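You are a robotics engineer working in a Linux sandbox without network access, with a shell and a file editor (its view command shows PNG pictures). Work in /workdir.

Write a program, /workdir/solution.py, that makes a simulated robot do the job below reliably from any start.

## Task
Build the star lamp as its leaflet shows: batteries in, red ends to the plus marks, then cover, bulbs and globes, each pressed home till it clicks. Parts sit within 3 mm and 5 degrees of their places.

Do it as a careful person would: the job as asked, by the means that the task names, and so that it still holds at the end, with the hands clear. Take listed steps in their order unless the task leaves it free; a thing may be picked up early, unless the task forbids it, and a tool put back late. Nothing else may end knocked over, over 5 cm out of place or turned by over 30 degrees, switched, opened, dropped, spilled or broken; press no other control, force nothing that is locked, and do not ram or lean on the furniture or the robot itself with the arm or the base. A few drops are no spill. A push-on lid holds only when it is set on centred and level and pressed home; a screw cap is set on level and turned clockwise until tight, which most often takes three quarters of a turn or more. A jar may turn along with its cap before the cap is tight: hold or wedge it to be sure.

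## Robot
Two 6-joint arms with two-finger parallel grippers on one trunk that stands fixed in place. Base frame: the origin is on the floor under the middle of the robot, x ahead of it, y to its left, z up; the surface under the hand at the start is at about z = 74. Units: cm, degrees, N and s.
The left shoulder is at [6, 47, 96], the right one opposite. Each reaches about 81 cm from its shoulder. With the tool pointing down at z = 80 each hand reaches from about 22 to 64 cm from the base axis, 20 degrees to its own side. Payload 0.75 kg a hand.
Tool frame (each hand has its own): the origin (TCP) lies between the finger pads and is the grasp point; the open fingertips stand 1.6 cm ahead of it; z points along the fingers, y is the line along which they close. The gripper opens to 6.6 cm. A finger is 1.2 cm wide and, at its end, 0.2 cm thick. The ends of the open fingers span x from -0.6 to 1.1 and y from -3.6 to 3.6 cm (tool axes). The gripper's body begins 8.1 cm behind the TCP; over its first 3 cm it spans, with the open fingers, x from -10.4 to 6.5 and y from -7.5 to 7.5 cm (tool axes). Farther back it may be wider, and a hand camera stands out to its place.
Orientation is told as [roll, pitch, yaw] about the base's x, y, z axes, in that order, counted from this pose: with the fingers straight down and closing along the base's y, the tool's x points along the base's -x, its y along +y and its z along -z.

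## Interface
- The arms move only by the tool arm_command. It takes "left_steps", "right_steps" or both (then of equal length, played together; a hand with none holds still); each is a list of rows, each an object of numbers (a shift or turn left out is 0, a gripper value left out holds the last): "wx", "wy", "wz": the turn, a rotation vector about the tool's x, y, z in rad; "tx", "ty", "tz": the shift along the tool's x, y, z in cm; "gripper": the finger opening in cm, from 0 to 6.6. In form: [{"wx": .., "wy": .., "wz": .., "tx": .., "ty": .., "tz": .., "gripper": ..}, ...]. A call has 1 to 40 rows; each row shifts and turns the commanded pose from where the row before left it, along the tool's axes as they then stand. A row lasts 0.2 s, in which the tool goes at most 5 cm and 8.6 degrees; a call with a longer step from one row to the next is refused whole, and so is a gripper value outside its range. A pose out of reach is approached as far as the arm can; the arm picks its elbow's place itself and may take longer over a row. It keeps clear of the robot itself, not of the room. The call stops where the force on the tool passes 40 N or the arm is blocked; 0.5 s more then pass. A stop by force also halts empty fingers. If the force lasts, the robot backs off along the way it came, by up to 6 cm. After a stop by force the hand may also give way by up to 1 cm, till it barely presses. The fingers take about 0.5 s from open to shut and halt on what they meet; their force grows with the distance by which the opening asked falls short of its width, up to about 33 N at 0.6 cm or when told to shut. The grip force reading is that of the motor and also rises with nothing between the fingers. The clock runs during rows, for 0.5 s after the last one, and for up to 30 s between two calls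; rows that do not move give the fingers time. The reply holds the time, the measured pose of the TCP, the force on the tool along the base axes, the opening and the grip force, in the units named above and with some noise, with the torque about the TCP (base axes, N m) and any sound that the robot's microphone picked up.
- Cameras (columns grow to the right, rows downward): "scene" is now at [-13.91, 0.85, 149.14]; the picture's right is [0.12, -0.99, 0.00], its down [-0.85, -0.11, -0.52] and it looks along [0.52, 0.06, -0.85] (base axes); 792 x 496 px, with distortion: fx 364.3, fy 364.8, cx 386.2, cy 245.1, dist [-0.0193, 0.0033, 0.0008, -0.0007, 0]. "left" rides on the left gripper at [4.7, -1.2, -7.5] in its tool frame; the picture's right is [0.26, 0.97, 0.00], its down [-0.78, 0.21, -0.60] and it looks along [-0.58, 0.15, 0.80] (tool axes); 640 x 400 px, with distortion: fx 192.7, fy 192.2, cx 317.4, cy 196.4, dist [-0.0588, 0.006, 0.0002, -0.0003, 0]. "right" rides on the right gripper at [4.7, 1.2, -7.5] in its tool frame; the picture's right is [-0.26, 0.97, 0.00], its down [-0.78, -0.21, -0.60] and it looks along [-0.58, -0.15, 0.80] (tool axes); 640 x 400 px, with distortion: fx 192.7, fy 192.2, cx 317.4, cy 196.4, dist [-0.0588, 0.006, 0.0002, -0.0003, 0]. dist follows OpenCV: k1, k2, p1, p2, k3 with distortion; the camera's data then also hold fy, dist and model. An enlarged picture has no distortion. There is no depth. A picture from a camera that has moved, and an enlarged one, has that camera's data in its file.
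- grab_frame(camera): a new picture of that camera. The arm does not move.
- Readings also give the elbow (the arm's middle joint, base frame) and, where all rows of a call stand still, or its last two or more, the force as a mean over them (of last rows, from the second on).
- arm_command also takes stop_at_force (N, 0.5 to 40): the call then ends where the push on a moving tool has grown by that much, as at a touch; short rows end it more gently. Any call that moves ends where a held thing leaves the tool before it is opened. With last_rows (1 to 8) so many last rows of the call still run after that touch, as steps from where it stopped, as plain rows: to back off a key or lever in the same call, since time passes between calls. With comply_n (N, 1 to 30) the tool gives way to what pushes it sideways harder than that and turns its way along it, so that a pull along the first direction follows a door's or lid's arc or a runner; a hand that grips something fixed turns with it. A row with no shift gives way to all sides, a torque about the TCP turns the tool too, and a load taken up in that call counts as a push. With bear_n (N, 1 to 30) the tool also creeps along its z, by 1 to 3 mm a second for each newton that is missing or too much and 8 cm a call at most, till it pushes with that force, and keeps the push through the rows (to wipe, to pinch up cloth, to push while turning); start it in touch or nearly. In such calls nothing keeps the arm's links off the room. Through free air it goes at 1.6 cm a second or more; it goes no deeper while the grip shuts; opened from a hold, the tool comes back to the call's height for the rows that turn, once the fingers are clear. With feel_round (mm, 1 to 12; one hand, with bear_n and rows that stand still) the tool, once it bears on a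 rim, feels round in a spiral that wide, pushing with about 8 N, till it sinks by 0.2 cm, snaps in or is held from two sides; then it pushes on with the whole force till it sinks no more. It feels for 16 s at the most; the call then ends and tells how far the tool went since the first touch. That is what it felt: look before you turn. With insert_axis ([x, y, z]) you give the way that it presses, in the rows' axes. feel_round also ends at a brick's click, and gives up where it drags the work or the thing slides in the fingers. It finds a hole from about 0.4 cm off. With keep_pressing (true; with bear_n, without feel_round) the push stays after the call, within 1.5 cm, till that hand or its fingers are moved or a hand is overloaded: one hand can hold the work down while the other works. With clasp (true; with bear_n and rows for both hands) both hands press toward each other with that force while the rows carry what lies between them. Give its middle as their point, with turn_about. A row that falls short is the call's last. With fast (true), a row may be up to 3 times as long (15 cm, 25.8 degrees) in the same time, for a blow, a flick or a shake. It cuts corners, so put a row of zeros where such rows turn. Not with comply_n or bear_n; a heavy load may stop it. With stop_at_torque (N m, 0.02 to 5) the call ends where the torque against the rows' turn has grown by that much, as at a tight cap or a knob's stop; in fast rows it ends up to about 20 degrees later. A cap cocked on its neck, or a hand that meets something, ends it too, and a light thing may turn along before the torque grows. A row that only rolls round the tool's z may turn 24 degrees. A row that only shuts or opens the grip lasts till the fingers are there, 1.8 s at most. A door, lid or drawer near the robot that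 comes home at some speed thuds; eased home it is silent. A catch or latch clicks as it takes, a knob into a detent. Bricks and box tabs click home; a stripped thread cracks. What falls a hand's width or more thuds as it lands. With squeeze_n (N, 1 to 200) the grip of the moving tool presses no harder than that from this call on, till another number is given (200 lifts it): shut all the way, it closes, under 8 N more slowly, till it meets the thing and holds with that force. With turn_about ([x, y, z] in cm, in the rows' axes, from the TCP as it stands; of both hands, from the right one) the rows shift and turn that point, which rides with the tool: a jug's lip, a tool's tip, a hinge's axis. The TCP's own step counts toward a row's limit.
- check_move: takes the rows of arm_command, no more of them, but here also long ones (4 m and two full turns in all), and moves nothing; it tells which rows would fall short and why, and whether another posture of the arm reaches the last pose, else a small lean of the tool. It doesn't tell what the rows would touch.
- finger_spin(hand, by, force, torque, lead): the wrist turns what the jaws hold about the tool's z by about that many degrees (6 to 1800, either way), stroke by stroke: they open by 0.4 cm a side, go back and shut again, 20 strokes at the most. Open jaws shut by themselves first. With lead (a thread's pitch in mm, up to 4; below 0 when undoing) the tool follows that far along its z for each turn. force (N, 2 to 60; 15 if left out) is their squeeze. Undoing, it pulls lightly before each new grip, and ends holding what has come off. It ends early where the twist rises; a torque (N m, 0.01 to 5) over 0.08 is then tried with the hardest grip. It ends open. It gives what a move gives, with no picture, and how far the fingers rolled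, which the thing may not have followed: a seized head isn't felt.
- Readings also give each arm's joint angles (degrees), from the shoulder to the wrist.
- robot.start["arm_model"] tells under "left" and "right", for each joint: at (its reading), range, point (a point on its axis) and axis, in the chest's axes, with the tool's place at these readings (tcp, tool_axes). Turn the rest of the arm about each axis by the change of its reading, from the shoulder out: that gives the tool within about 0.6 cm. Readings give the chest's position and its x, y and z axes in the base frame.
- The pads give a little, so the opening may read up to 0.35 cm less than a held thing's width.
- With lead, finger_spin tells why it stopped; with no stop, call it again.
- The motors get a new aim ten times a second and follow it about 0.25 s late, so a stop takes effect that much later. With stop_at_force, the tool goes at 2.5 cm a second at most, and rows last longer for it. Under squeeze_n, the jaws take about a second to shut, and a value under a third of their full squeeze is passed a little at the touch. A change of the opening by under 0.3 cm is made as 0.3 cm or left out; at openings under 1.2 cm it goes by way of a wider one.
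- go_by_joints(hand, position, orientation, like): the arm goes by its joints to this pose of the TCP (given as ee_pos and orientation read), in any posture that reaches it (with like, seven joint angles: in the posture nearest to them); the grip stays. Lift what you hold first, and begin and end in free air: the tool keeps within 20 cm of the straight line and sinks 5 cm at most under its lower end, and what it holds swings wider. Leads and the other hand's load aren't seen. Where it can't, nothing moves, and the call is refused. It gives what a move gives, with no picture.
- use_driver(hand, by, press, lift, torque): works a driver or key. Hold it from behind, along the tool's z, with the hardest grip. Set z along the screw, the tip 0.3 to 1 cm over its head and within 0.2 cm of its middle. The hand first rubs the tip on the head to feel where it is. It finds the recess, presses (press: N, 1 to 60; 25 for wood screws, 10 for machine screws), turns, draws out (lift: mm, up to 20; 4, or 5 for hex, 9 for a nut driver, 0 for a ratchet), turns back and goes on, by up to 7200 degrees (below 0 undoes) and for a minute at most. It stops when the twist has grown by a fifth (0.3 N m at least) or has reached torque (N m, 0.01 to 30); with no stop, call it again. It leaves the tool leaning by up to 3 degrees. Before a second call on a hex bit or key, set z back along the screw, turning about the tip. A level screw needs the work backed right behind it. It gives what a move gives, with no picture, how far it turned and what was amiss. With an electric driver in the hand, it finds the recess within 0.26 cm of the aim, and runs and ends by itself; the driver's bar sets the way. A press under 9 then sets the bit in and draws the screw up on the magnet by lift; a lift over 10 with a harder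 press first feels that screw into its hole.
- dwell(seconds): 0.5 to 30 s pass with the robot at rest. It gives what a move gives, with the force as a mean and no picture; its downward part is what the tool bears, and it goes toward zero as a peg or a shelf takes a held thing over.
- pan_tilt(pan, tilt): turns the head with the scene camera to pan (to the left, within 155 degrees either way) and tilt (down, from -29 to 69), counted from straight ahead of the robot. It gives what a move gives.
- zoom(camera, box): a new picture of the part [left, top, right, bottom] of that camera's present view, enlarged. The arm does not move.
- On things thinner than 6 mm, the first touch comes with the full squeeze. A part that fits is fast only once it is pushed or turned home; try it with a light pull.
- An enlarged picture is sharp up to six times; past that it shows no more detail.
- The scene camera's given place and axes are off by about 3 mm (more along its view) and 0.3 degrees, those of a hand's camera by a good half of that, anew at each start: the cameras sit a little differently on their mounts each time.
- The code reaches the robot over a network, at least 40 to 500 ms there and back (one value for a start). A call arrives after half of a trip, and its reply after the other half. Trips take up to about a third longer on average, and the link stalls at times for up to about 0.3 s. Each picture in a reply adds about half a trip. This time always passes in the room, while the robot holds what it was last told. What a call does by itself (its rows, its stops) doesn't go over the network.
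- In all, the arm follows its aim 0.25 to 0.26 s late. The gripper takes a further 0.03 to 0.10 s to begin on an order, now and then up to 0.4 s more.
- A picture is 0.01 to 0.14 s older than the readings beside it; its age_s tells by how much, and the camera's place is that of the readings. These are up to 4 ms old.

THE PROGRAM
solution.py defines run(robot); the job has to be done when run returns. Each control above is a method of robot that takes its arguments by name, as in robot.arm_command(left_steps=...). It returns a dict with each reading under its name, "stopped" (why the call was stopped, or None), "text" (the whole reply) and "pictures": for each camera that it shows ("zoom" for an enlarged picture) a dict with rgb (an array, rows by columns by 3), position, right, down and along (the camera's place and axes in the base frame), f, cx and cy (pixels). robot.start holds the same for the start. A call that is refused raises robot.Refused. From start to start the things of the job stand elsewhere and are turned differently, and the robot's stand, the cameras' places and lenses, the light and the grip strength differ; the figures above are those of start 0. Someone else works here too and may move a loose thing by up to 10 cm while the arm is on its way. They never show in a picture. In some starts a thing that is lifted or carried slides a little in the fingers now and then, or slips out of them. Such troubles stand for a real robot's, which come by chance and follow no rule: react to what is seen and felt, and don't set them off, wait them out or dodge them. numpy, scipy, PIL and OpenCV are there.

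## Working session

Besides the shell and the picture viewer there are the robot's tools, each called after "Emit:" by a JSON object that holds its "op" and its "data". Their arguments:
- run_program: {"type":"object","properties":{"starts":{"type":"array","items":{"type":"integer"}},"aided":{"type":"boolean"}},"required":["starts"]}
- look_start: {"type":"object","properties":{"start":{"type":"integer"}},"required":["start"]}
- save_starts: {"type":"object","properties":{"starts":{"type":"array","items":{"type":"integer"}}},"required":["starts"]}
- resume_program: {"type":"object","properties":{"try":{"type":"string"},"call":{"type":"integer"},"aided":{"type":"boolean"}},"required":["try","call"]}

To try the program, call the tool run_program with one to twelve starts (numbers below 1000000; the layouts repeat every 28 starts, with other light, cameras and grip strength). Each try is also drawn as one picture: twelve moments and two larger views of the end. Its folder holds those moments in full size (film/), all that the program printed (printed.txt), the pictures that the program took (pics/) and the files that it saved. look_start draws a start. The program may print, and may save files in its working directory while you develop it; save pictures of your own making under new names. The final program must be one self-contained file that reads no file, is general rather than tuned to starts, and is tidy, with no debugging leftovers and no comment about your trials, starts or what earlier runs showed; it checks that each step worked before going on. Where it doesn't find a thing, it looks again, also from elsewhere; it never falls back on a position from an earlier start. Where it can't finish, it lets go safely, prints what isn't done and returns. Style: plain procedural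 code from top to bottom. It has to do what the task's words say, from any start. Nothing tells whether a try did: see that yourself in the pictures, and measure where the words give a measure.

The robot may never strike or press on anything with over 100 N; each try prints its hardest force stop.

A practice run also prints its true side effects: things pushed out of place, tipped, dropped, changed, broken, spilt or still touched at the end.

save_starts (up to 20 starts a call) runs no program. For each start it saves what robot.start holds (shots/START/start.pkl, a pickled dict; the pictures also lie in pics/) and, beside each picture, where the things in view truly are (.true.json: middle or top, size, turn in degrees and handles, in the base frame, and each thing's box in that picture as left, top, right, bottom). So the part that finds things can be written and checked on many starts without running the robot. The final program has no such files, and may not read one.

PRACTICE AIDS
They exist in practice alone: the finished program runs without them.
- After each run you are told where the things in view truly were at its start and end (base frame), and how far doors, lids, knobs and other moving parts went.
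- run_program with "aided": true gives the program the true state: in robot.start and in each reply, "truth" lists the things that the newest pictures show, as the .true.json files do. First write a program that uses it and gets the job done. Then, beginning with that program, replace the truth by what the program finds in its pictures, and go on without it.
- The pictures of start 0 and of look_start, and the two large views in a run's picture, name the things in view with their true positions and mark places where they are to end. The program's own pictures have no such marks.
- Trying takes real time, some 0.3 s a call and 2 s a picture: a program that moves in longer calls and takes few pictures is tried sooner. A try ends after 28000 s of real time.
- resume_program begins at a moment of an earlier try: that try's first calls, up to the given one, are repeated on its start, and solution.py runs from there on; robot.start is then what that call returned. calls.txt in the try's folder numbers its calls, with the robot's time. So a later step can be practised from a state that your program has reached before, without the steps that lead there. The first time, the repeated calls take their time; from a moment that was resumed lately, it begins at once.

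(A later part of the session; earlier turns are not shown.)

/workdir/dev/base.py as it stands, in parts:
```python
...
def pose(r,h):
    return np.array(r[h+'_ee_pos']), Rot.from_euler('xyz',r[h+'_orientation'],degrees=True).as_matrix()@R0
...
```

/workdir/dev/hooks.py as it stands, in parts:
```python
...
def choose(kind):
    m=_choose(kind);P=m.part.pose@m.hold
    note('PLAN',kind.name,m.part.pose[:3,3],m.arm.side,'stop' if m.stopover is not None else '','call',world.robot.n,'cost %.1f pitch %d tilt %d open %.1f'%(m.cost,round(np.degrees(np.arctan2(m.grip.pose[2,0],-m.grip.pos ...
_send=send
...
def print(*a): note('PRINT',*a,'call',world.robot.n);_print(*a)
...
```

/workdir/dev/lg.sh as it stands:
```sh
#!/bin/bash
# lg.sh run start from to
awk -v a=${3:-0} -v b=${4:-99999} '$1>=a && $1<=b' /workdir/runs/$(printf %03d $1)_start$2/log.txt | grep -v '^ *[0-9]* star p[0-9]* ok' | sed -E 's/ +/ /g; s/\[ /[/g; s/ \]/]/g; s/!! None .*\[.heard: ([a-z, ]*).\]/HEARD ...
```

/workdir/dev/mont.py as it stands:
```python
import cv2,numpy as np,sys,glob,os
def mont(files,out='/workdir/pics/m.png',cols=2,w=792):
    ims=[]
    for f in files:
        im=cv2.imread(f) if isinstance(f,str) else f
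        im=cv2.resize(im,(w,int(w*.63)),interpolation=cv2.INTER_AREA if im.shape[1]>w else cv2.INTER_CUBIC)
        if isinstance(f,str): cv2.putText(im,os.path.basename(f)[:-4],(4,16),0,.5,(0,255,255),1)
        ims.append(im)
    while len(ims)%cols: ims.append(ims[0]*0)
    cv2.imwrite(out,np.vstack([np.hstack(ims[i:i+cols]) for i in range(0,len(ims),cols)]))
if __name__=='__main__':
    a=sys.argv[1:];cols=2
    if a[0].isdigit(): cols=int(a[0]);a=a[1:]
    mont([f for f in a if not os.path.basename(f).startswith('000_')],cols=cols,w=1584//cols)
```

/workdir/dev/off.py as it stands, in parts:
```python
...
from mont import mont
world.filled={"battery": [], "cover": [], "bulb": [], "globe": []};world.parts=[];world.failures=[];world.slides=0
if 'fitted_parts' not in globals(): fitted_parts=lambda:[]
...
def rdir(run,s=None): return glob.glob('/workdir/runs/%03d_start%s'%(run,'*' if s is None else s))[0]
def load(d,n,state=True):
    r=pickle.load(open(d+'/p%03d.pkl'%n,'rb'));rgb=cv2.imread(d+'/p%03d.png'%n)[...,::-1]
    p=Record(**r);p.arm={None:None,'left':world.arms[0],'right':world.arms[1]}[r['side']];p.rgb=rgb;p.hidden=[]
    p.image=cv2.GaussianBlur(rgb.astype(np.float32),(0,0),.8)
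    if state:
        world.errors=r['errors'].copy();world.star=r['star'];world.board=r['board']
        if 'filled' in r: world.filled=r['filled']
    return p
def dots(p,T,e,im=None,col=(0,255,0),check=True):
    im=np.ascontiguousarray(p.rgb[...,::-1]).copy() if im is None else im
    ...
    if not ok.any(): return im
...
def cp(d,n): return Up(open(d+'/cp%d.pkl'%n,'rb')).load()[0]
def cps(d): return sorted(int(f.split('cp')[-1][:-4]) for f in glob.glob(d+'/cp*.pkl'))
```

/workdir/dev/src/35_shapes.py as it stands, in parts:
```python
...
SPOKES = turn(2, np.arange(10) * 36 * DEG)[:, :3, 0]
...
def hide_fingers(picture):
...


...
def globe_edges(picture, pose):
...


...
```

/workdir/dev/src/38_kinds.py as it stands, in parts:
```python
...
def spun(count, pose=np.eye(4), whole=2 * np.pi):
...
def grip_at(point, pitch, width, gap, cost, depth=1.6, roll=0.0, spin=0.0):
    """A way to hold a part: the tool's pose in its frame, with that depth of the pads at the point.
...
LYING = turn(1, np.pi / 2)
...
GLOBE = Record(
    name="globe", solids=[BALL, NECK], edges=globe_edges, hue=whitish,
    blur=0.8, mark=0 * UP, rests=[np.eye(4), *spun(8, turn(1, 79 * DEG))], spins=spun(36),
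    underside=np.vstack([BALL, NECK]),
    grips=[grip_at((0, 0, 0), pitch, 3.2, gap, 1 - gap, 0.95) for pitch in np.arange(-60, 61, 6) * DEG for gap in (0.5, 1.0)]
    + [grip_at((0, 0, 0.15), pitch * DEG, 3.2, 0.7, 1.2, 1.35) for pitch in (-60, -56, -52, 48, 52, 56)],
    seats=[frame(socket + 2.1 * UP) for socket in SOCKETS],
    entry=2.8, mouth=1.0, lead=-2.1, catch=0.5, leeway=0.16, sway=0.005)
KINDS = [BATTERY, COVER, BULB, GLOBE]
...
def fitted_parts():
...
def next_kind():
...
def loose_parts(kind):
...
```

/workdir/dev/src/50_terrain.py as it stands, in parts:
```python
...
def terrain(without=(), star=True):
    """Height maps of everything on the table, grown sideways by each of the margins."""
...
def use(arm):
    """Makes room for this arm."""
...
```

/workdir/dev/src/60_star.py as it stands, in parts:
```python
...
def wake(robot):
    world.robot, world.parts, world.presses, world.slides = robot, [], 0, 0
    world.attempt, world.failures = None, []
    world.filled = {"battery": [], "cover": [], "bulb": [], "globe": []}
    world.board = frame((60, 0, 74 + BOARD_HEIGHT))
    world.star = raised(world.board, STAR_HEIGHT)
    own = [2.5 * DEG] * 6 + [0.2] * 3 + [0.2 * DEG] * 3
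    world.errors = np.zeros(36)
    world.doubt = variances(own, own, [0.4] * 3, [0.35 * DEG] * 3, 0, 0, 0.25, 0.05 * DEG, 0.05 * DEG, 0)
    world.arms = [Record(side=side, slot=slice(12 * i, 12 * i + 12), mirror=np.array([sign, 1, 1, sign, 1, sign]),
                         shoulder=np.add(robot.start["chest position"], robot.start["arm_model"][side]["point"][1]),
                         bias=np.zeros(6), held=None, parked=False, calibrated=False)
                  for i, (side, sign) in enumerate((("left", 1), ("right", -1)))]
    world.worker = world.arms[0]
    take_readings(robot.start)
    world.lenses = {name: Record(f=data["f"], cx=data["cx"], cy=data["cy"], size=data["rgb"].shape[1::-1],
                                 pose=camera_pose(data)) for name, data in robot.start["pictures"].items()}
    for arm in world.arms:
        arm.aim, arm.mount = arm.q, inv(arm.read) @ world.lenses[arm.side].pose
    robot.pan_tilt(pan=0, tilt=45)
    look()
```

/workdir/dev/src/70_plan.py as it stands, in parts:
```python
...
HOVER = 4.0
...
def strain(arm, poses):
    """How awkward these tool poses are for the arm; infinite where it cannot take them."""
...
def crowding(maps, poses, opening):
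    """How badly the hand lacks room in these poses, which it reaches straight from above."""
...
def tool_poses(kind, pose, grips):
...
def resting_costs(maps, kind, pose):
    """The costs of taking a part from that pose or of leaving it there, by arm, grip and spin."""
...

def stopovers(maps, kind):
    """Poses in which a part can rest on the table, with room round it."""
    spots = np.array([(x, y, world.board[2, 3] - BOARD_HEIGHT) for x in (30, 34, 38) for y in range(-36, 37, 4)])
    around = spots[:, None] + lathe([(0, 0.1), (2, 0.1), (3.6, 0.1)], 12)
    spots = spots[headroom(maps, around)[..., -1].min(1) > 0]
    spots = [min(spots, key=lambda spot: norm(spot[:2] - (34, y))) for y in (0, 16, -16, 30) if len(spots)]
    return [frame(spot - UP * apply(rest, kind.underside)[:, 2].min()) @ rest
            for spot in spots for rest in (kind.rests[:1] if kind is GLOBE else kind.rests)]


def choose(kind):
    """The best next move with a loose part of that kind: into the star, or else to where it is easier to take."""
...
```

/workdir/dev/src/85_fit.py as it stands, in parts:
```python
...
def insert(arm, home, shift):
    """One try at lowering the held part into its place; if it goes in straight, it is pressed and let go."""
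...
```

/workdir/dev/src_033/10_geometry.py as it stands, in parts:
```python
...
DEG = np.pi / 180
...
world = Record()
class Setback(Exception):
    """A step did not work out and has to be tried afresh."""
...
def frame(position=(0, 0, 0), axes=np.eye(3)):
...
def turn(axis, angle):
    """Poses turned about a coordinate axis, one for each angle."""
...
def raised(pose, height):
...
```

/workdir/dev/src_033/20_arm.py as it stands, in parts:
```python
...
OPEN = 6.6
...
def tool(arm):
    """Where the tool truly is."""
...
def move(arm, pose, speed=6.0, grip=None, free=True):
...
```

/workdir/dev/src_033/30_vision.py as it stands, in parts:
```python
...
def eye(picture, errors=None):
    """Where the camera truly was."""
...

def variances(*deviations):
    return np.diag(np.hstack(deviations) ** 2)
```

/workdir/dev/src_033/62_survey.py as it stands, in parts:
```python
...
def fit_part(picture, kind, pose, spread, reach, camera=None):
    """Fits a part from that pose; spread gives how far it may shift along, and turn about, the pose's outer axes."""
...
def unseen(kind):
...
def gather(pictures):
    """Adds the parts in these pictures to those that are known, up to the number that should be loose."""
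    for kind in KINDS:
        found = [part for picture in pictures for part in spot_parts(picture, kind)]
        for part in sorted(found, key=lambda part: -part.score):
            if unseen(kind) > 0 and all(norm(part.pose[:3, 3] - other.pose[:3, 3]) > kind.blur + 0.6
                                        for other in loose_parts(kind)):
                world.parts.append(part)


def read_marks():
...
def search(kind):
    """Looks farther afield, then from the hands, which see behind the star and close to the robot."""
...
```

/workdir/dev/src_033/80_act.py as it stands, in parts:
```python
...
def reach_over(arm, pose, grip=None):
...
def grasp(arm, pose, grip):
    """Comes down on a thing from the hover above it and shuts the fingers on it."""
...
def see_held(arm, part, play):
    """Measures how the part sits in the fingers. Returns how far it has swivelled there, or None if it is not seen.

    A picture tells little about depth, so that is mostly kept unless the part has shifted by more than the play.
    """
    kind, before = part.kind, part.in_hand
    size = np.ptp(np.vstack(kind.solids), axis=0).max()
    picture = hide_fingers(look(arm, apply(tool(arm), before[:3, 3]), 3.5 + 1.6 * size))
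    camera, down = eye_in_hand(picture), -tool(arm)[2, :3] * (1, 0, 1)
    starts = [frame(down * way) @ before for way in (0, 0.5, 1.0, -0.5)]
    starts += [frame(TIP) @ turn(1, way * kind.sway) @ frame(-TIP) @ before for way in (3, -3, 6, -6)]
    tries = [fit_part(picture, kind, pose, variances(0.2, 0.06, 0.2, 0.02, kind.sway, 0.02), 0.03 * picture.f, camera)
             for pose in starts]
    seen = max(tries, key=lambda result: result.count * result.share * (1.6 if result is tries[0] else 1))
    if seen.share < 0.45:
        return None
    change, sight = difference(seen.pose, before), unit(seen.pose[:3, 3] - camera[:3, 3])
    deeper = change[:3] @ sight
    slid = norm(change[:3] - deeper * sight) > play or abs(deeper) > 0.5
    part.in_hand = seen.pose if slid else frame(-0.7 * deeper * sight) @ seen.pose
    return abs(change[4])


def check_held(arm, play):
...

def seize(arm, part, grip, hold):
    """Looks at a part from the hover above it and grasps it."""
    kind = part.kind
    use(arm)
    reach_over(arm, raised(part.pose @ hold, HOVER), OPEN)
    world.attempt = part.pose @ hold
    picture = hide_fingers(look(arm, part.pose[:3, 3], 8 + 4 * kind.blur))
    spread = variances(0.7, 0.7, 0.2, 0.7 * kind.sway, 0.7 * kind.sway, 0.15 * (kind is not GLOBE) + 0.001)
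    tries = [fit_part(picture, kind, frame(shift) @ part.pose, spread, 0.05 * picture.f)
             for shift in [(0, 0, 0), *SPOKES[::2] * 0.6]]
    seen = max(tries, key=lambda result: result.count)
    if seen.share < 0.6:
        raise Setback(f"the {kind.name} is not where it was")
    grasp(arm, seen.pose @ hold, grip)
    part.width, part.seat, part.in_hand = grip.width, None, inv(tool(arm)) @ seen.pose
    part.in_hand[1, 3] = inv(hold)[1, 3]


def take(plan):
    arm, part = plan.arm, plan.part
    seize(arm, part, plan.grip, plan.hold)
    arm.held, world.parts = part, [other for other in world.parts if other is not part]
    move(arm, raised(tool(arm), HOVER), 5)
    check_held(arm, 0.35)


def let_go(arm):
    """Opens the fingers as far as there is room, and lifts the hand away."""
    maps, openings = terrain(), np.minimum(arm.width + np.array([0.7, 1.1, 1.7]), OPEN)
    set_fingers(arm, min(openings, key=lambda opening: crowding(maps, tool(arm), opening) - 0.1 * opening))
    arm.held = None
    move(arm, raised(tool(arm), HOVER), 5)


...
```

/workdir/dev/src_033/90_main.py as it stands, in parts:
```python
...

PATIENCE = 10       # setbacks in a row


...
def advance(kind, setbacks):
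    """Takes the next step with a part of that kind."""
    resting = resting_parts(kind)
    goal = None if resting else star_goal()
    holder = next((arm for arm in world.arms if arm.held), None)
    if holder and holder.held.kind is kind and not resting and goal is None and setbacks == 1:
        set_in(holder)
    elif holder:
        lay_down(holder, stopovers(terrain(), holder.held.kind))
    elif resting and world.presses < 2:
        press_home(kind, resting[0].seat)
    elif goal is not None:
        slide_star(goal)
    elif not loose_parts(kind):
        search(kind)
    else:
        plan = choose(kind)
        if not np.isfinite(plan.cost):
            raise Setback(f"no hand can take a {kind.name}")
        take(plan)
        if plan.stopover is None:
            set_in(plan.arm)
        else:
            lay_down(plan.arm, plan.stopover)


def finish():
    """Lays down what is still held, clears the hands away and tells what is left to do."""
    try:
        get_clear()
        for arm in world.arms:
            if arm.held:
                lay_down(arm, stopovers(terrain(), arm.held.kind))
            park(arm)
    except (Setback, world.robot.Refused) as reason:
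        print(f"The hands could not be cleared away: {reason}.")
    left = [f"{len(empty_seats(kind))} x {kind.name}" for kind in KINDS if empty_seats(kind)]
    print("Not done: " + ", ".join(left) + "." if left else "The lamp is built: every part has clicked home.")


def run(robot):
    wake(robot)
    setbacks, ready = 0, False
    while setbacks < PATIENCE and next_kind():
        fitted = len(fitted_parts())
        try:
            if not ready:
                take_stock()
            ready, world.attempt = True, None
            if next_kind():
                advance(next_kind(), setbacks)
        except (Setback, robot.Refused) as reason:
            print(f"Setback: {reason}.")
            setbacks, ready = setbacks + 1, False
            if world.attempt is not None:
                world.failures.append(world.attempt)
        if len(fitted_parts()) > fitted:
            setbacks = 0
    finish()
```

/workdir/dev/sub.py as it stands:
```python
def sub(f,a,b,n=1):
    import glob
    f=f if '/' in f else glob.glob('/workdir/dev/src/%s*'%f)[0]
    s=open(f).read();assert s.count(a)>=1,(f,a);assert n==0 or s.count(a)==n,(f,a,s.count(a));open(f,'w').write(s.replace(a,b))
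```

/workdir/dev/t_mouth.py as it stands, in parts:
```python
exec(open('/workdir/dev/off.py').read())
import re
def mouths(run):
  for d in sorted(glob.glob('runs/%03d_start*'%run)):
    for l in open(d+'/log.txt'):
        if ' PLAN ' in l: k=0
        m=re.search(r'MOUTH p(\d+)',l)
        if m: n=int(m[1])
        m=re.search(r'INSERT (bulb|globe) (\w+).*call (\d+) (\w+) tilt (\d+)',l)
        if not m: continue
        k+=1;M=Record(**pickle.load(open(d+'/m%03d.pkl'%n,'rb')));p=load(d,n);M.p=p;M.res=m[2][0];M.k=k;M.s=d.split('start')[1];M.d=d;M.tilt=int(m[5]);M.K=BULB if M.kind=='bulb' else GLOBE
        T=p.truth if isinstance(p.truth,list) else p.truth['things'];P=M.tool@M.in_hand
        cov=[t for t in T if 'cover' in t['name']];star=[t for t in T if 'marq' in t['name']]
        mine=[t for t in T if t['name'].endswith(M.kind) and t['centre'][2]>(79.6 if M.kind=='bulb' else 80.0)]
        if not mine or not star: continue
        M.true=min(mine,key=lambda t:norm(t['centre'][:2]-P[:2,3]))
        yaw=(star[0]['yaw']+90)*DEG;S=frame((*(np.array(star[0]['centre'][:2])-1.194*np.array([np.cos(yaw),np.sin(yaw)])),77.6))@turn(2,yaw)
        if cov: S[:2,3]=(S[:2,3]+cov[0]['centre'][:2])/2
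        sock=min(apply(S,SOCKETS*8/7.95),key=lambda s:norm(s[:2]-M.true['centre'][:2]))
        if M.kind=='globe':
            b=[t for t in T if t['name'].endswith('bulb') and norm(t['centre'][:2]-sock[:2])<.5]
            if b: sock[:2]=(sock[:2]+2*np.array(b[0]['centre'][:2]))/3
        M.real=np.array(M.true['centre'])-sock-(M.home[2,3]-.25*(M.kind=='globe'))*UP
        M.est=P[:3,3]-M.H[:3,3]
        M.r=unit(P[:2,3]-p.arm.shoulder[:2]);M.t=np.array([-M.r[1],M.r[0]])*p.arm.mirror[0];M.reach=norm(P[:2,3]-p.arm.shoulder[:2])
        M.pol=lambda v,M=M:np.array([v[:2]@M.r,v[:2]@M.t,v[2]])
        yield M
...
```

View /workdir/pics/m.png

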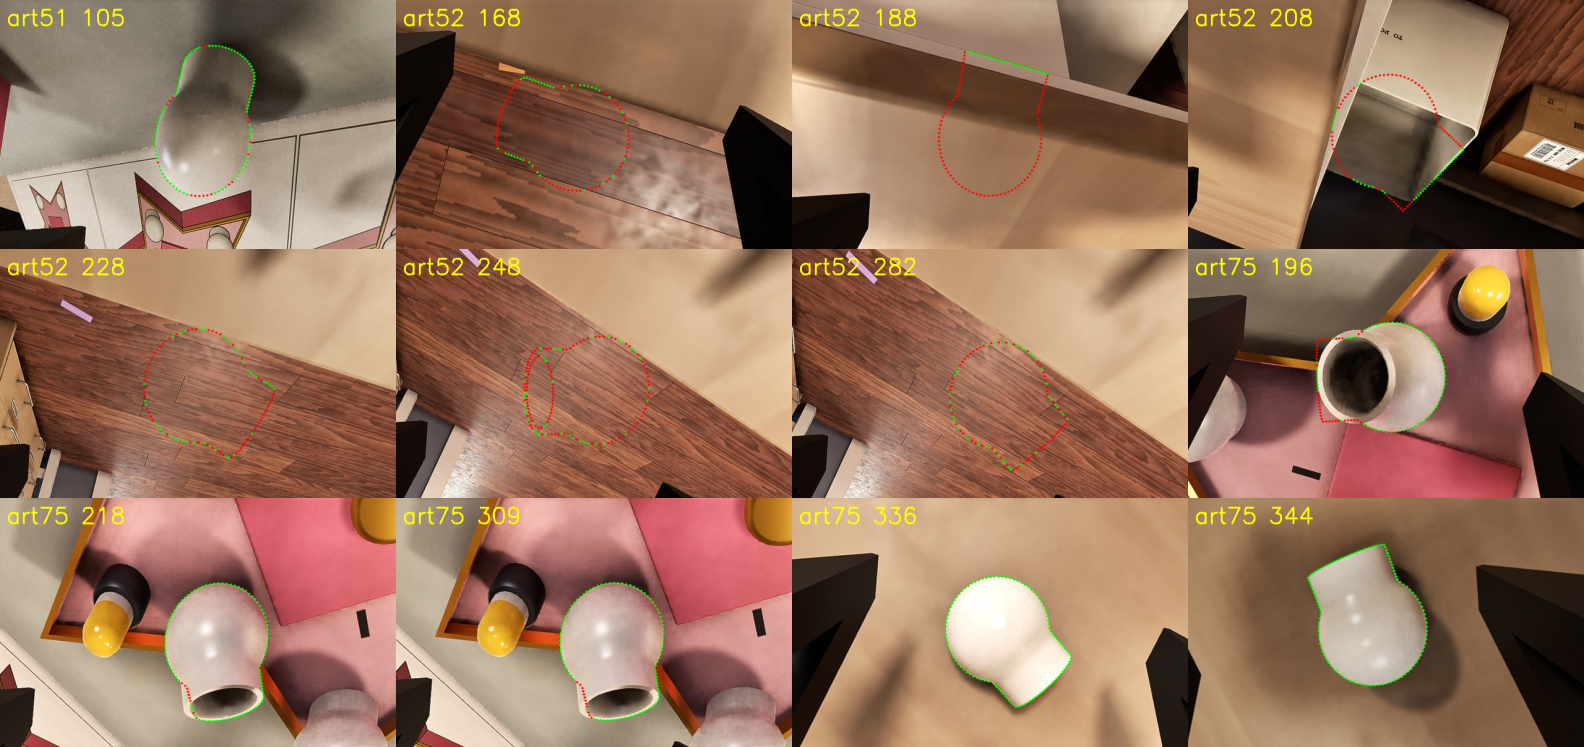

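```bash
cd /workdir; python - <<'E'
import sys;sys.path.insert(0,'dev')
from sub import sub
sub('38','turn(1, 79 * DEG))]','LYING)]')
sub('38','''    + [grip_at((0, 0, 0.15), pitch * DEG, 3.2, 0.7, 1.2, 1.35) for pitch in (-60, -56, -52, 48, 52, 56)],
''','''    + [grip_at((0, 0, 0.15), pitch * DEG, 3.2, 0.7, 1.2, 1.35) for pitch in (-60, -56, -52, 48, 52, 56)]
    + [grip_at((0, 0, 0), pitch * DEG, 3.2, 0.7, 2, 1.2) for pitch in (-120, -100, -80, 80, 100, 120)],
''')
sub('70','''def stopovers(maps, kind):
    """Poses in which a part can rest on the table, with room round it."""
''','''def stopovers(maps, parts):
    """Poses in which one of these parts can rest on the table, with room round it. Globes that stand stay so."""
    kind = parts[0].kind
    standing = kind is GLOBE and all(part.pose[2, 2] > 0.9 for part in parts)
''')
sub('70','(kind.rests[:1] if kind is GLOBE else kind.rests)','(kind.rests[:1] if standing else kind.rests)')
sub('70','stopovers(maps, kind):','stopovers(maps, parts):')
sub('90','stopovers(terrain(), holder.held.kind)','stopovers(terrain(), [holder.held])')
sub('90','stopovers(terrain(), arm.held.kind)','stopovers(terrain(), [arm.held])')
s=open('dev/src/80_act.py').read()
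a=s.index('def seize(');b=s.index('def let_go(')
s=s[:a]+'''def see_close(arm, part):
    """Finds a part in the hand's camera. A globe's ball does not tell which way up it lies, so its neck is sought."""
    kind = part.kind
    picture = hide_fingers(look(arm, part.pose[:3, 3], 8 + 4 * kind.blur))
    sway = 0.2 if kind is GLOBE and part.pose[2, 2] < 0.9 else 0.7 * kind.sway
    spread = variances(0.7, 0.7, 0.2, sway, sway, sway if kind is GLOBE else 0.15)
    seen = max((fit_part(picture, kind, frame(shift) @ part.pose, spread, 0.05 * picture.f)
                for shift in [(0, 0, 0), *SPOKES[::2] * 0.6]), key=lambda result: result.count)
    if kind is GLOBE:
        rests = [np.eye(4)] + [rest for tilt in (90, 120, 150) for rest in spun(10, turn(1, tilt * DEG))]
        other = max((fit_part(picture, kind, frame(seen.pose[:3, 3]) @ rest, variances([0.5] * 3, [0.25] * 3),
                              0.04 * picture.f) for rest in rests), key=merit)
        if merit(other) > 1.2 * merit(seen) and other.pose[:3, 2] @ seen.pose[:3, 2] < 0.9:
            seen = other
    if seen.share < 0.6:
        world.blanks.append(part)
        raise Setback(f"the {kind.name} is not where it was")
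    return seen.pose


def take(plan):
    """Looks at the part from the hover above it and lifts it. Returns False if it lies otherwise than was planned for."""
    arm, part = plan.arm, plan.part
    use(arm)
    reach_over(arm, raised(part.pose @ plan.hold, HOVER), OPEN)
    world.attempt = part.pose @ plan.hold
    planned, part.pose = part.pose, see_close(arm, part)
    if part.pose[:3, 2] @ planned[:3, 2] < 0.92:
        return False
    grasp(arm, part.pose @ plan.hold, plan.grip)
    part.width, part.seat, part.in_hand = plan.grip.width, None, inv(tool(arm)) @ part.pose
    part.in_hand[1, 3] = inv(plan.hold)[1, 3]
    arm.held, world.parts = part, [other for other in world.parts if other is not part]
    move(arm, raised(tool(arm), HOVER), 5)
    check_held(arm, 0.35)
    return True


'''+s[b:]
open('dev/src/80_act.py','w').write(s)
sub('80','key=lambda result: result.count * result.share * (1.6','key=lambda result: merit(result) * (1.6')
sub('30','''def variances(''','''def merit(result):
    return result.count * result.share


def variances(''')
sub('60','world.attempt, world.failures = None, []','world.attempt, world.failures, world.blanks = None, [], []')
sub('62','''    """Adds the parts in these pictures to those that are known, up to the number that should be loose."""
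''','''    """Adds the parts in these pictures to those that are known, up to the number that should be loose.

    A sighting does not count where a close look has twice shown nothing of the kind.
    """
    def alike(part, others):
        return sum(other.kind is part.kind and norm((other.pose - part.pose)[:3, 3]) < part.kind.blur + 0.6
                   for other in others)

''')
sub('62','''            if unseen(kind) > 0 and all(norm(part.pose[:3, 3] - other.pose[:3, 3]) > kind.blur + 0.6
                                        for other in loose_parts(kind)):
''','''            if unseen(kind) > 0 and not alike(part, world.parts) and alike(part, world.blanks) < 2:
''')
sub('90','''        take(plan)
        if plan.stopover is None:
''','''        if not take(plan):
            print(f"The {kind.name} lies otherwise than it seemed to.")
        elif plan.stopover is None:
''')
sub('90','''PATIENCE = 10       # setbacks in a row
''','''PATIENCE = 20       # steps in a row without a click
''')
sub('90','''    setbacks, ready = 0, False
    while setbacks < PATIENCE and next_kind():
        fitted = len(fitted_parts())
''','''    steps, setbacks, most, ready = 0, 0, 0, False
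    while steps < PATIENCE and next_kind():
        steps += 1
''')
sub('90','''        if len(fitted_parts()) > fitted:
            setbacks = 0
''','''        if len(fitted_parts()) > most:
            steps, setbacks, most = 0, 0, len(fitted_parts())
''')
E
cat > dev/t_neck.py <<'E'
exec(open('/workdir/dev/off.py').read())
import re
ims=[];world.blanks=[]
for d in sorted(glob.glob('/workdir/runs/033_start*')+glob.glob('/workdir/runs/034_start*')):
    L=open(d+'/log.txt').read().split('\n')
    for i,l in enumerate(L):
        m=re.search(r'PLAN globe \[([^\]]*)\].*call (\d+)',l)
        if not m: continue
        f=re.search(r'fit p(\d+) globe',L[i+1])
        if not f: continue
        n=int(f.group(1));p=load(d,n);c=[k for k in cps(d) if k<p.call][-1];w=cp(d,c)
        at=np.array(m.group(1).split(),float)
        part=min([q for q in w['parts'] if q.kind is GLOBE],key=lambda q:norm(q.pose[:3,3]-at))
        look=lambda *a:p
        try: P=see_close(p.arm,part)
        except Setback: print(d[-11:],n,'none');continue
        if P[:3,2]@part.pose[:3,2]<.995:
            print(d[-11:],n,P[:3,3],P[:3,2],P[:3,2]@part.pose[:3,2])
            T=inv(eye(p))@P;im=dots(p,T,globe_edges(p,T));cv2.putText(im,d[-5:]+' %d'%n,(10,40),0,1.2,(0,255,255),2);ims.append(im)
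            for k in ('parts','filled','failures','slides'): setattr(world,k,w[k])
            part.pose=P;pl=choose(GLOBE);print('  cost %.1f'%pl.cost,pl.arm.side,None if pl.stopover is None else (pl.stopover[:3,3],pl.stopover[:3,2]),'pitch',np.degrees(np.arctan2(pl.grip.pose[2,0],-pl.grip.pose[2,2])))
mont(ims[:12],cols=3,w=396)
E
python dev/t_neck.py
```

```text
033_start52 168 none
033_start52 188 none
033_start52 208 none
033_start52 228 none
033_start52 248 none
033_start52 282 none
033_start75 196 [59.99 10.54 78.97] [ 0.13 -0.42 -0.9 ] -0.29096487807628996
  cost inf left None pitch -59.999999999999986
033_start75 218 [59.98 10.53 78.96] [ 0.13 -0.41 -0.9 ] -0.04088416404830905
  cost inf left None pitch -59.999999999999986
033_start75 309 [59.96 10.49 78.92] [ 0.13 -0.41 -0.9 ] -0.03923377908206523
  cost inf left None pitch -59.999999999999986
033_start75 336 [30.13  0.13 75.38] [-0.09 -1.   -0.  ] -0.002947629656854985
  cost 2.9 right (array([30.  , -8.  , 75.87]), array([0., 0., 1.])) pitch 35.99999999999999
033_start75 344 [30.09 -0.17 75.53] [-0.12 -0.99  0.  ] 0.9745023494646947
  cost 2.9 right (array([30.  , -8.  , 75.86]), array([0., 0., 1.])) pitch 35.99999999999999
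034_start53 122 none
```

View /workdir/pics/m.png

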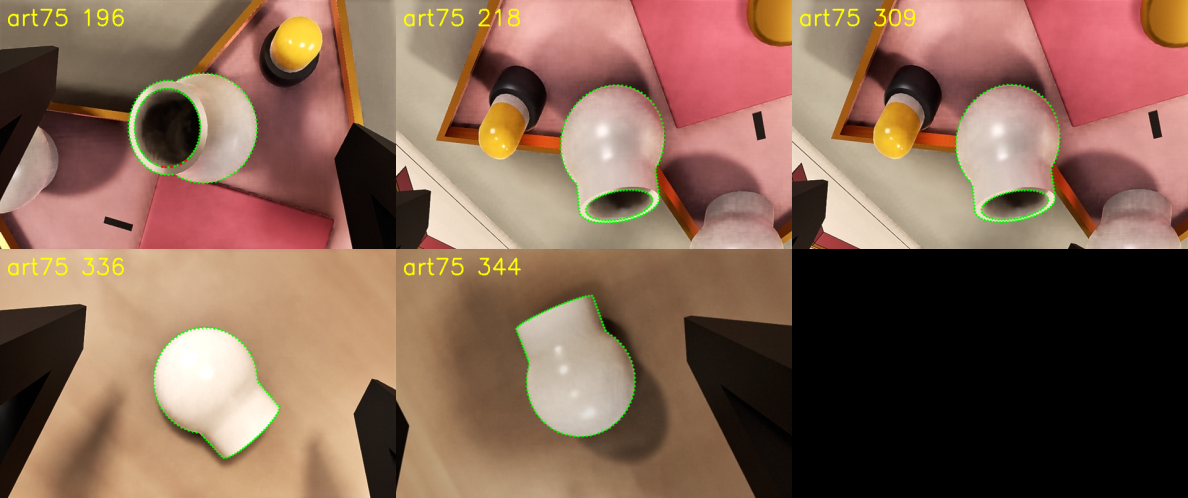

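```bash
cd /workdir; python - <<'E'
import sys;sys.path.insert(0,'dev')
from sub import sub
sub('38','*spun(8, LYING)]','*spun(8, LYING), *spun(6, turn(1, 150 * DEG))]')
sub('38','''[grip_at((0, 0, 0), pitch * DEG, 3.2, 0.7, 2, 1.2) for pitch in (-120, -100, -80, 80, 100, 120)]''','''[grip_at((0, 0, 0), way * pitch, 3.2, 0.5, 2, 0.95) for way in (1, -1) for pitch in np.arange(75, 151, 15) * DEG]''')
sub('70','''    standing = kind is GLOBE and all(part.pose[2, 2] > 0.9 for part in parts)
''','''    steepest = 0.9 if kind is GLOBE and all(part.pose[2, 2] > 0.9 for part in parts) else -0.5
''')
sub('70','for rest in (kind.rests[:1] if standing else kind.rests)]','for rest in kind.rests if rest[2, 2] > steepest]')
sub('70','steepest','upright',0)
E
python dev/t_neck.py | grep -v none; cat dev/t_plan.py
```

```text
033_start75 196 [59.99 10.54 78.97] [ 0.13 -0.42 -0.9 ] -0.29096487807628996
  cost inf left None pitch -59.999999999999986
033_start75 218 [59.98 10.53 78.96] [ 0.13 -0.41 -0.9 ] -0.04088416404830905
  cost inf left None pitch -59.999999999999986
033_start75 309 [59.96 10.49 78.92] [ 0.13 -0.41 -0.9 ] -0.03923377908206523
  cost inf left None pitch -59.999999999999986
033_start75 336 [30.13  0.13 75.38] [-0.09 -1.   -0.  ] -0.002947629656854985
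  cost 2.9 right (array([30.  , -8.  , 75.87]), array([0., 0., 1.])) pitch 35.99999999999999
033_start75 344 [30.09 -0.17 75.53] [-0.12 -0.99  0.  ] 0.9745023494646947
  cost 2.9 right (array([30.  , -8.  , 75.86]), array([0., 0., 1.])) pitch 35.99999999999999
exec(open('/workdir/dev/off.py').read())
L=pickle.load(open('dev/layouts.pkl','rb'));K={k.name:k for k in KINDS};world.errors=np.zeros(36)
def desc(m):
    P=m.part.pose@m.hold;return '%s%s%.1f'%(m.arm.side[0].upper(),'*' if m.stopover is not None else '',m.cost)+(' %s'%m.part.pose[:2,3].round() if m.cost>6 else '')
for s in [int(a) for a in sys.argv[1:]] or sorted(L):
    world.board,world.star,ps=L[s];world.parts=[Record(kind=K[n],pose=p,seat=None) for n,p in ps];world.slides=0;world.filled={k:[] for k in K}
    t0=time.time();print(s,world.star[:2,3].round(),end=' ')
    for kind in KINDS:
        print('|',kind.name[:2],end=' ');n=0
        while empty_seats(kind) and n<14:
            n+=1;g=star_goal()
            if g is not None: print('SLIDE',(g-world.star)[:2,3].round(1),end=' ');world.star=g;world.slides+=1;continue
            m=choose(kind);print(desc(m),end=', ')
            if not np.isfinite(m.cost): break
            if m.stopover is not None: m.part.pose=m.stopover;continue
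            maps=terrain();seats=empty_seats(kind)
            c=[seating_costs(maps,kind,i,[m.grip],[m.arm]).min()-.5*min(5,hardship(maps,kind,i)) for i in seats]
            world.filled[kind.name].append(seats[np.argmin(c)]);world.parts=[p for p in world.parts if p is not m.part]
    print('%.0fs'%(time.time()-t0))
```

```bash
cd /workdir; cat > /tmp/q.py <<'E'
exec(open('/workdir/dev/off.py').read())
d=rdir(33,75);p=load(d,218);w=cp(d,[k for k in cps(d) if k<p.call][-1]);world.blanks=[]
for k in ('parts','filled','failures','slides'): setattr(world,k,w[k])
part=world.parts[0];look=lambda *a:p;part.pose=see_close(p.arm,part)
maps=terrain([part]);c=resting_costs(maps,GLOBE,part.pose)
pit=[round(np.degrees(np.arctan2(g.pose[2,0],-g.pose[2,2]))) for g in GLOBE.grips]
for a in (0,1): print([(pit[g],round(c[a,g].min(),1)) for g in range(len(pit)) if np.isfinite(c[a,g].min())])
poses=tool_poses(GLOBE,part.pose,GLOBE.grips)
for g in range(len(pit)):
    if abs(pit[g])>100:
        lev=(poses[g,:,2,2]<-.45)&(np.abs(poses[g,:,2,1])<.3)
        print(pit[g],lev.sum(),np.isfinite(strain(world.arms[0],poses[g][lev])).sum(),np.isfinite(strain(world.arms[1],poses[g][lev])).sum(),crowding(maps,poses[g][lev],4.2))
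S=stopovers(maps,[part]);print(len(S))
for P in S[:9]:
    c2=resting_costs(maps,GLOBE,P).min(-1);print(P[:3,2],[[pit[g] for g in range(len(pit)) if np.isfinite(c2[a,g]) and abs(pit[g])>100] for a in (0,1)])
E
python /tmp/q.py
```

```text
[(150, np.float64(10.8))]
[]
105 9 0 0 [ inf  inf  inf  inf 7.77  inf  inf  inf  inf]
120 9 0 0 [ inf  inf  inf 5.   2.41 0.63 6.14  inf  inf]
135 9 0 0 [ inf  inf 5.   0.04 0.   0.43 1.41 1.62 4.7 ]
150 18 8 0 [ inf  inf 2.77 1.57 0.3  0.   0.   0.   0.14 1.62 1.95  inf  inf  inf  inf 8.79  inf  inf]
-105 9 0 0 [inf inf inf inf inf inf inf inf inf]
-120 9 0 0 [ inf  inf  inf  inf  inf 5.   8.46 5.97  inf]
-135 9 0 0 [4.7  7.14  inf  inf 5.   1.   0.43 2.4  3.07]
-150 18 8 0 [4.6  2.38  inf  inf  inf  inf  inf  inf  inf  inf  inf  inf 5.   0.3  0.   0.   0.43 0.14]
36
[0. 0. 1.] [[], []]
[1. 0. 0.] [[-105, -120], [-105, -120]]
[0.71 0.71 0.  ] [[105, -105, -120], [105, -105, -120]]
[0. 1. 0.] [[105, -105], [105, 120, 135, -105, -120, -135, -150]]
[-0.71  0.71  0.  ] [[105, -105], [105, 120, -105, -120, -135]]
[-1.  0.  0.] [[105, -105, -120], [105, 120, -105, -120]]
[-0.71 -0.71  0.  ] [[105, 120, -105, -120, -135], [105, -105]]
[-0. -1.  0.] [[105, 120, 135, -105, -120, -135, -150], [105, -105]]
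[ 0.71 -0.71  0.  ] [[105, -105, -120], [105, -105, -120]]
```

```bash
cd /workdir; python - <<'E'
import sys;sys.path.insert(0,'dev')
from sub import sub
sub('38','''rests=[np.eye(4), *spun(8, LYING), *spun(6, turn(1, 150 * DEG))], spins=spun(36),
''','''spins=spun(36),
    rests=[np.eye(4)] + [rest for tilt in (90, 115, 150) for rest in spun(8, turn(1, tilt * DEG))],
''')
sub('80','''        rests = [np.eye(4)] + [rest for tilt in (90, 120, 150) for rest in spun(10, turn(1, tilt * DEG))]
''','')
sub('80','for rest in rests), key=merit)','for rest in kind.rests), key=merit)')
E
python dev/t_neck.py | grep -v none; python dev/t_plan.py 13 18 19 21 2>&1 | cut -c1-330
```

```text
033_start75 196 [59.99 10.53 78.97] [ 0.12 -0.42 -0.9 ] -0.2904237010215817
  cost inf left None pitch -59.999999999999986
033_start75 218 [59.98 10.53 78.96] [ 0.13 -0.41 -0.9 ] -0.04102212884366601
  cost 23.4 left (array([34.  , 28.  , 75.41]), array([0., 1., 0.])) pitch -150.0
033_start75 309 [59.96 10.49 78.92] [ 0.13 -0.41 -0.9 ] -0.03909875965447275
  cost inf left None pitch -59.999999999999986
033_start75 336 [30.13  0.13 75.38] [-0.09 -1.   -0.  ] -0.0029709935516762896
  cost 2.9 right (array([30.  , -8.  , 75.87]), array([0., 0., 1.])) pitch 35.99999999999999
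033_start75 344 [30.09 -0.17 75.53] [-0.12 -0.99  0.  ] 0.9745023494646947
  cost 2.9 right (array([30.  , -8.  , 75.86]), array([0., 0., 1.])) pitch 35.99999999999999
13 [54.  0.] | ba SLIDE [-2.8  3.4] R3.2, R*2.9, L0.8, | co R0.7, | bu L0.0, L1.5, L3.7, R*2.0, R0.0, L*5.2, L0.2, | gl L0.0, R0.0, L0.0, R0.0, L*4.7, L0.2, 11s
Traceback (most recent call last):
  File "/workdir/dev/t_plan.py", line 6, in <module>
    world.board,world.star,ps=L[s];world.parts=[Record(kind=K[n],pose=p,seat=None) for n,p in ps];world.slides=0;world.filled={k:[] for k in K}
                              ~^^^
KeyError: 18
```

```bash
cd /workdir; dev/lg.sh 33 49 0 420 | grep -v 'fit p\|parts' | head -70; dev/lg.sh 34 75 330 600 | grep -v 'fit p\|parts'
```

```text
 93 SLIDE [54.52 -.39] [50.53 -2.25]
 123 grasp right off [.07 .08 -.06 .09 -.23 .08] width 1.73 of 1.8 ff 22.6
 136 PLAN battery [25.62 -1.71 74.41] left call 57 cost 1.4 pitch 111 tilt 21 open 3.0
 155 !! ['stopped in row 1 (left hand): the force on the tool passed its limit at 40 N (the readings are from after the stop); the commanded pose is n
 155 grasp left off [-.03 .06 .03 .15 .22 .12] width 1.33 of 1.43 ff 23.3
 155 PRINT Setback: the left arm was stopped: stopped in row 1 (left hand): the force on the tool passed its limit at 40 N (the readings are from afte
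 167 PLAN battery [49.65 -16.1 75.32] right call 78 cost 1.6 pitch -76 tilt 14 open 3.0
 194 grasp right off [.21 .17 .49 .25 -.5 .07] width 1.31 of 1.43 ff 23.3
 196 held p36 [.59 .03 1.76] [.01 .03 .01 .26 -.5 -1.17] 1.31 
 204 held p37 [.59 .05 1.76] [0. .05 .01 .17 -.63 -.81] 1.31 
 211 lined4 [-.1 .03 1.95 .08 .15 .01] [-7.6, -6.8, 2.0] 1.31
 222 !! ['heard: snap']
 222 down7 [.04 .01 -.05 0. -.11 .13] [-5.2, -4.5, 4.7] 1.31
 225 INSERT battery OK [-1.3 0.] [0. 0.] call 94 right tilt 13
 225 PLAN battery [25.69 -1.62 74.42] right stop call 110 cost 3.2 pitch -97 tilt 7 open 3.0
 252 grasp right off [.02 .03 -.14 .11 -0. .02] width 1.31 of 1.43 ff 23.5
 255 held p41 [.23 .05 .98] [-.03 .05 -.03 -.03 -1.14 -.07] 1.3 
 273 !! ['stopped in row 1 (right hand): the force on the tool passed its limit at 44 N (the readings are from after the stop); the commanded pose is 
 273 PRINT Setback: the right arm was stopped: stopped in row 1 (right hand): the force on the tool passed its limit at 44 N (the readings are from af
 283 PRINT Setback: the battery cannot be set in as it is held. call 140
 311 LAID battery [30.08 -15.82 74.48]
 311 PLAN battery [30.08 -15.82 74.48] right call 155 cost .6 pitch -62 tilt 28 open 3.0
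 327 grasp right off [-.04 -.09 0. -.14 .39 -.17] width 1.31 of 1.43 ff 23.0
 329 held p57 [.48 .04 1.35] [.03 .04 .01 .03 .1 -.09] 1.31 
 335 held p58 [.47 .01 1.34] [.01 .01 -0. -.06 -.22 .02] 1.31 
 351 lined10 [.04 .06 2.43 .21 -.36 .03] [.3, 1.3, 3.3] 1.31
 359 down5 [-.04 .04 .23 .25 .1 .15] [-3.3, -4.2, 8.3] 1.31
 360 !! ['heard: snap']
 360 lean 9 [-.13 0. -.11 -.04 .11 .27] [12.0, 9.4, 9.0] 1.31
 361 lean 3 [-.14 -0. -.11 -.05 .28 .26] [-.4, -.1, 5.9] 1.31
 365 INSERT battery OK [1.3 0.] [0. 0.] call 168 right tilt 28
 365 PLAN cover [43.9 -27.24 75.26] right call 190 cost .3 pitch 14 tilt 14 open 2.8
 388 grasp right off [.05 .02 -.16 .13 -.16 .34] width 1.64 of 1.8 ff 23.2
 390 held p62 [.25 .07 1.77] [.01 .07 .03 .03 .53 -1.19] 1.64 
 396 held p63 [.22 .07 1.77] [-.02 .07 .03 .37 .65 -1.21] 1.64 
 404 lined4 [-.06 -0. .44 .02 .04 -.06] [3.1, 3.4, -.4] 1.64
 409 down3 [.06 .1 .3 .24 -.41 .14] [8.6, 9.3, 12.4] 1.64
 410 lean 9 [-.01 .02 .32 0. -.27 .07] [-3.7, -4.5, 9.8] 1.64
 412 lean 13 [-.02 -.02 .3 -.07 -.39 .18] [15.8, 15.3, 15.2] 1.64
 413 lean 17 [-.06 -.03 .3 .06 -.45 .25] [17.5, 18.2, 16.4] 1.64
 414 lean 3 [0. .02 .32 -.09 -.3 .04] [8.8, 7.7, 8.4] 1.64
 414 held p66 [.22 .07 1.77] [-.02 .07 .04 .51 .77 -1.17] 1.64 
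 418 INSERT cover RESTS [0. 0.] [0. 0.] call 204 right tilt 13
 348 LAID cover [30.17 -3.62 74.38]
 348 PLAN cover [30.17 -3.62 74.38] left call 161 cost .1 pitch 14 tilt 14 open 2.8
 374 grasp left off [.02 -.02 -.09 .08 -.02 .09] width 1.61 of 1.8 ff 33.0
 377 held p41 [.25 -.07 1.83] [.01 -.07 .03 .51 .23 .12] 1.61 
 390 held p42 [.24 -.07 1.83] [0. -.07 .03 .88 .55 .17] 1.61 
 408 lined10 [.04 .01 .75 -.02 -.11 -.07] [3.2, -2.6, 3.0] 1.61
 412 down2 [.16 -.03 .44 -.03 -.4 -.2] [3.5, -2.3, 12.6] 1.61
 413 lean 9 [.15 .01 .34 .07 -.49 -.41] [11.4, -9.2, 15.0] 1.61
 415 lean 13 [.07 .06 .31 .27 -.21 -.24] [11.8, -8.9, 18.1] 1.61
 416 lean 17 [.04 .08 .32 .38 -.11 -.31] [5.1, -4.4, 19.7] 1.61
 418 lean 3 [.03 .07 .31 .28 -.11 -.23] [-3.9, 3.4, 8.6] 1.61
 418 held p45 [.28 -.04 1.84] [.05 -.04 .04 .84 3.15 .39] 1.61 
 422 INSERT cover RESTS [0. 0.] [0. 0.] call 176 left tilt 12
 444 lined3 [.1 -.3 1.04] [-.8, .4, 3.2] .44
 450 down4 [.21 -.39 .2] [7.7, -4.1, 10.3] .44
 452 lean 12 [.2 -.38 .19] [11.8, -8.1, 14.6] .44
 453 lean 17 [.16 -.35 .19] [-.5, -2.0, 16.2] .44
 455 lean 22 [.14 -.34 .2] [6.2, -5.0, 22.8] .46
 456 lean 27 [.11 -.32 .2] [12.8, -10.0, 25.7] .46
 458 lean 3 [.11 -.34 .28] [-9.1, 5.1, 4.2] .46
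 460 POKE cover 0 False call 198 left tilt 11
 460 PRINT Setback: the cover does not click home. call 215
 492 lined3 [.24 .14 .75] [-13.7, 10.6, 1.4] .44
 495 down2 [.36 .01 .16] [-5.4, 3.0, 7.5] .44
 497 lean 12 [.34 .04 .15] [3.7, -3.6, 14.2] .44
 498 lean 17 [.35 .05 .13] [7.3, -6.1, 19.4] .44
 500 lean 22 [.34 .06 .14] [6.8, -5.5, 22.8] .44
 502 lean 27 [.34 .07 .13] [10.9, -8.8, 27.5] .44
 503 lean 3 [.3 .05 .15] [-9.9, 7.9, 7.3] .44
 506 POKE cover 0 False call 224 left tilt 11
 506 PRINT Setback: the cover does not click home. call 239
 517 PLAN cover [54.35 9.41 77.84] left call 249 cost .2 pitch -7 tilt 9 open 2.8
 543 grasp left off [-.06 .08 -.05 .08 -.1 -.16] width 1.63 of 1.8 ff 32.9
 545 held p65 [.31 -.05 1.8] [-.05 -.05 -.02 -.38 -.61 -.12] 1.63 
 548 held p66 [.32 -.07 1.8] [-.03 -.07 -.02 -.72 -.66 .18] 1.63 
 560 lined6 [.04 -.01 .87 -.05 -.09 .2] [21.1, -15.1, -3.3] 1.63
 564 down3 [-.01 -.06 .08 -.19 -.11 .1] [-3.1, 1.3, 4.0] 1.63
 566 lean 9 [.01 -.04 .01 -.36 -.36 .04] [15.3, -10.1, 15.7] 1.63
 567 !! ['heard: snap']
 567 lean 13 [-.05 0. -.05 -.07 -.29 -.13] [4.1, -4.2, 12.9] 1.63
 569 lean 3 [-.06 -0. -.05 -.02 -.21 -.11] [9.9, -7.0, 7.8] 1.63
 572 INSERT cover OK [0. 0.] [0. 0.] call 262 left tilt 6
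 572 PLAN bulb [41.94 46.61 75.27] left call 279 cost .0 pitch 51 tilt 39 open 2.7
 592 grasp left off [.18 -.03 -.04 -.12 -.38 -.01] width 1.2 of 1.3 ff 33.0
 594 held p70 [-.1 -.03 1.5] [-.13 -.03 -.06 .08 .17 .1] 1.2 
```

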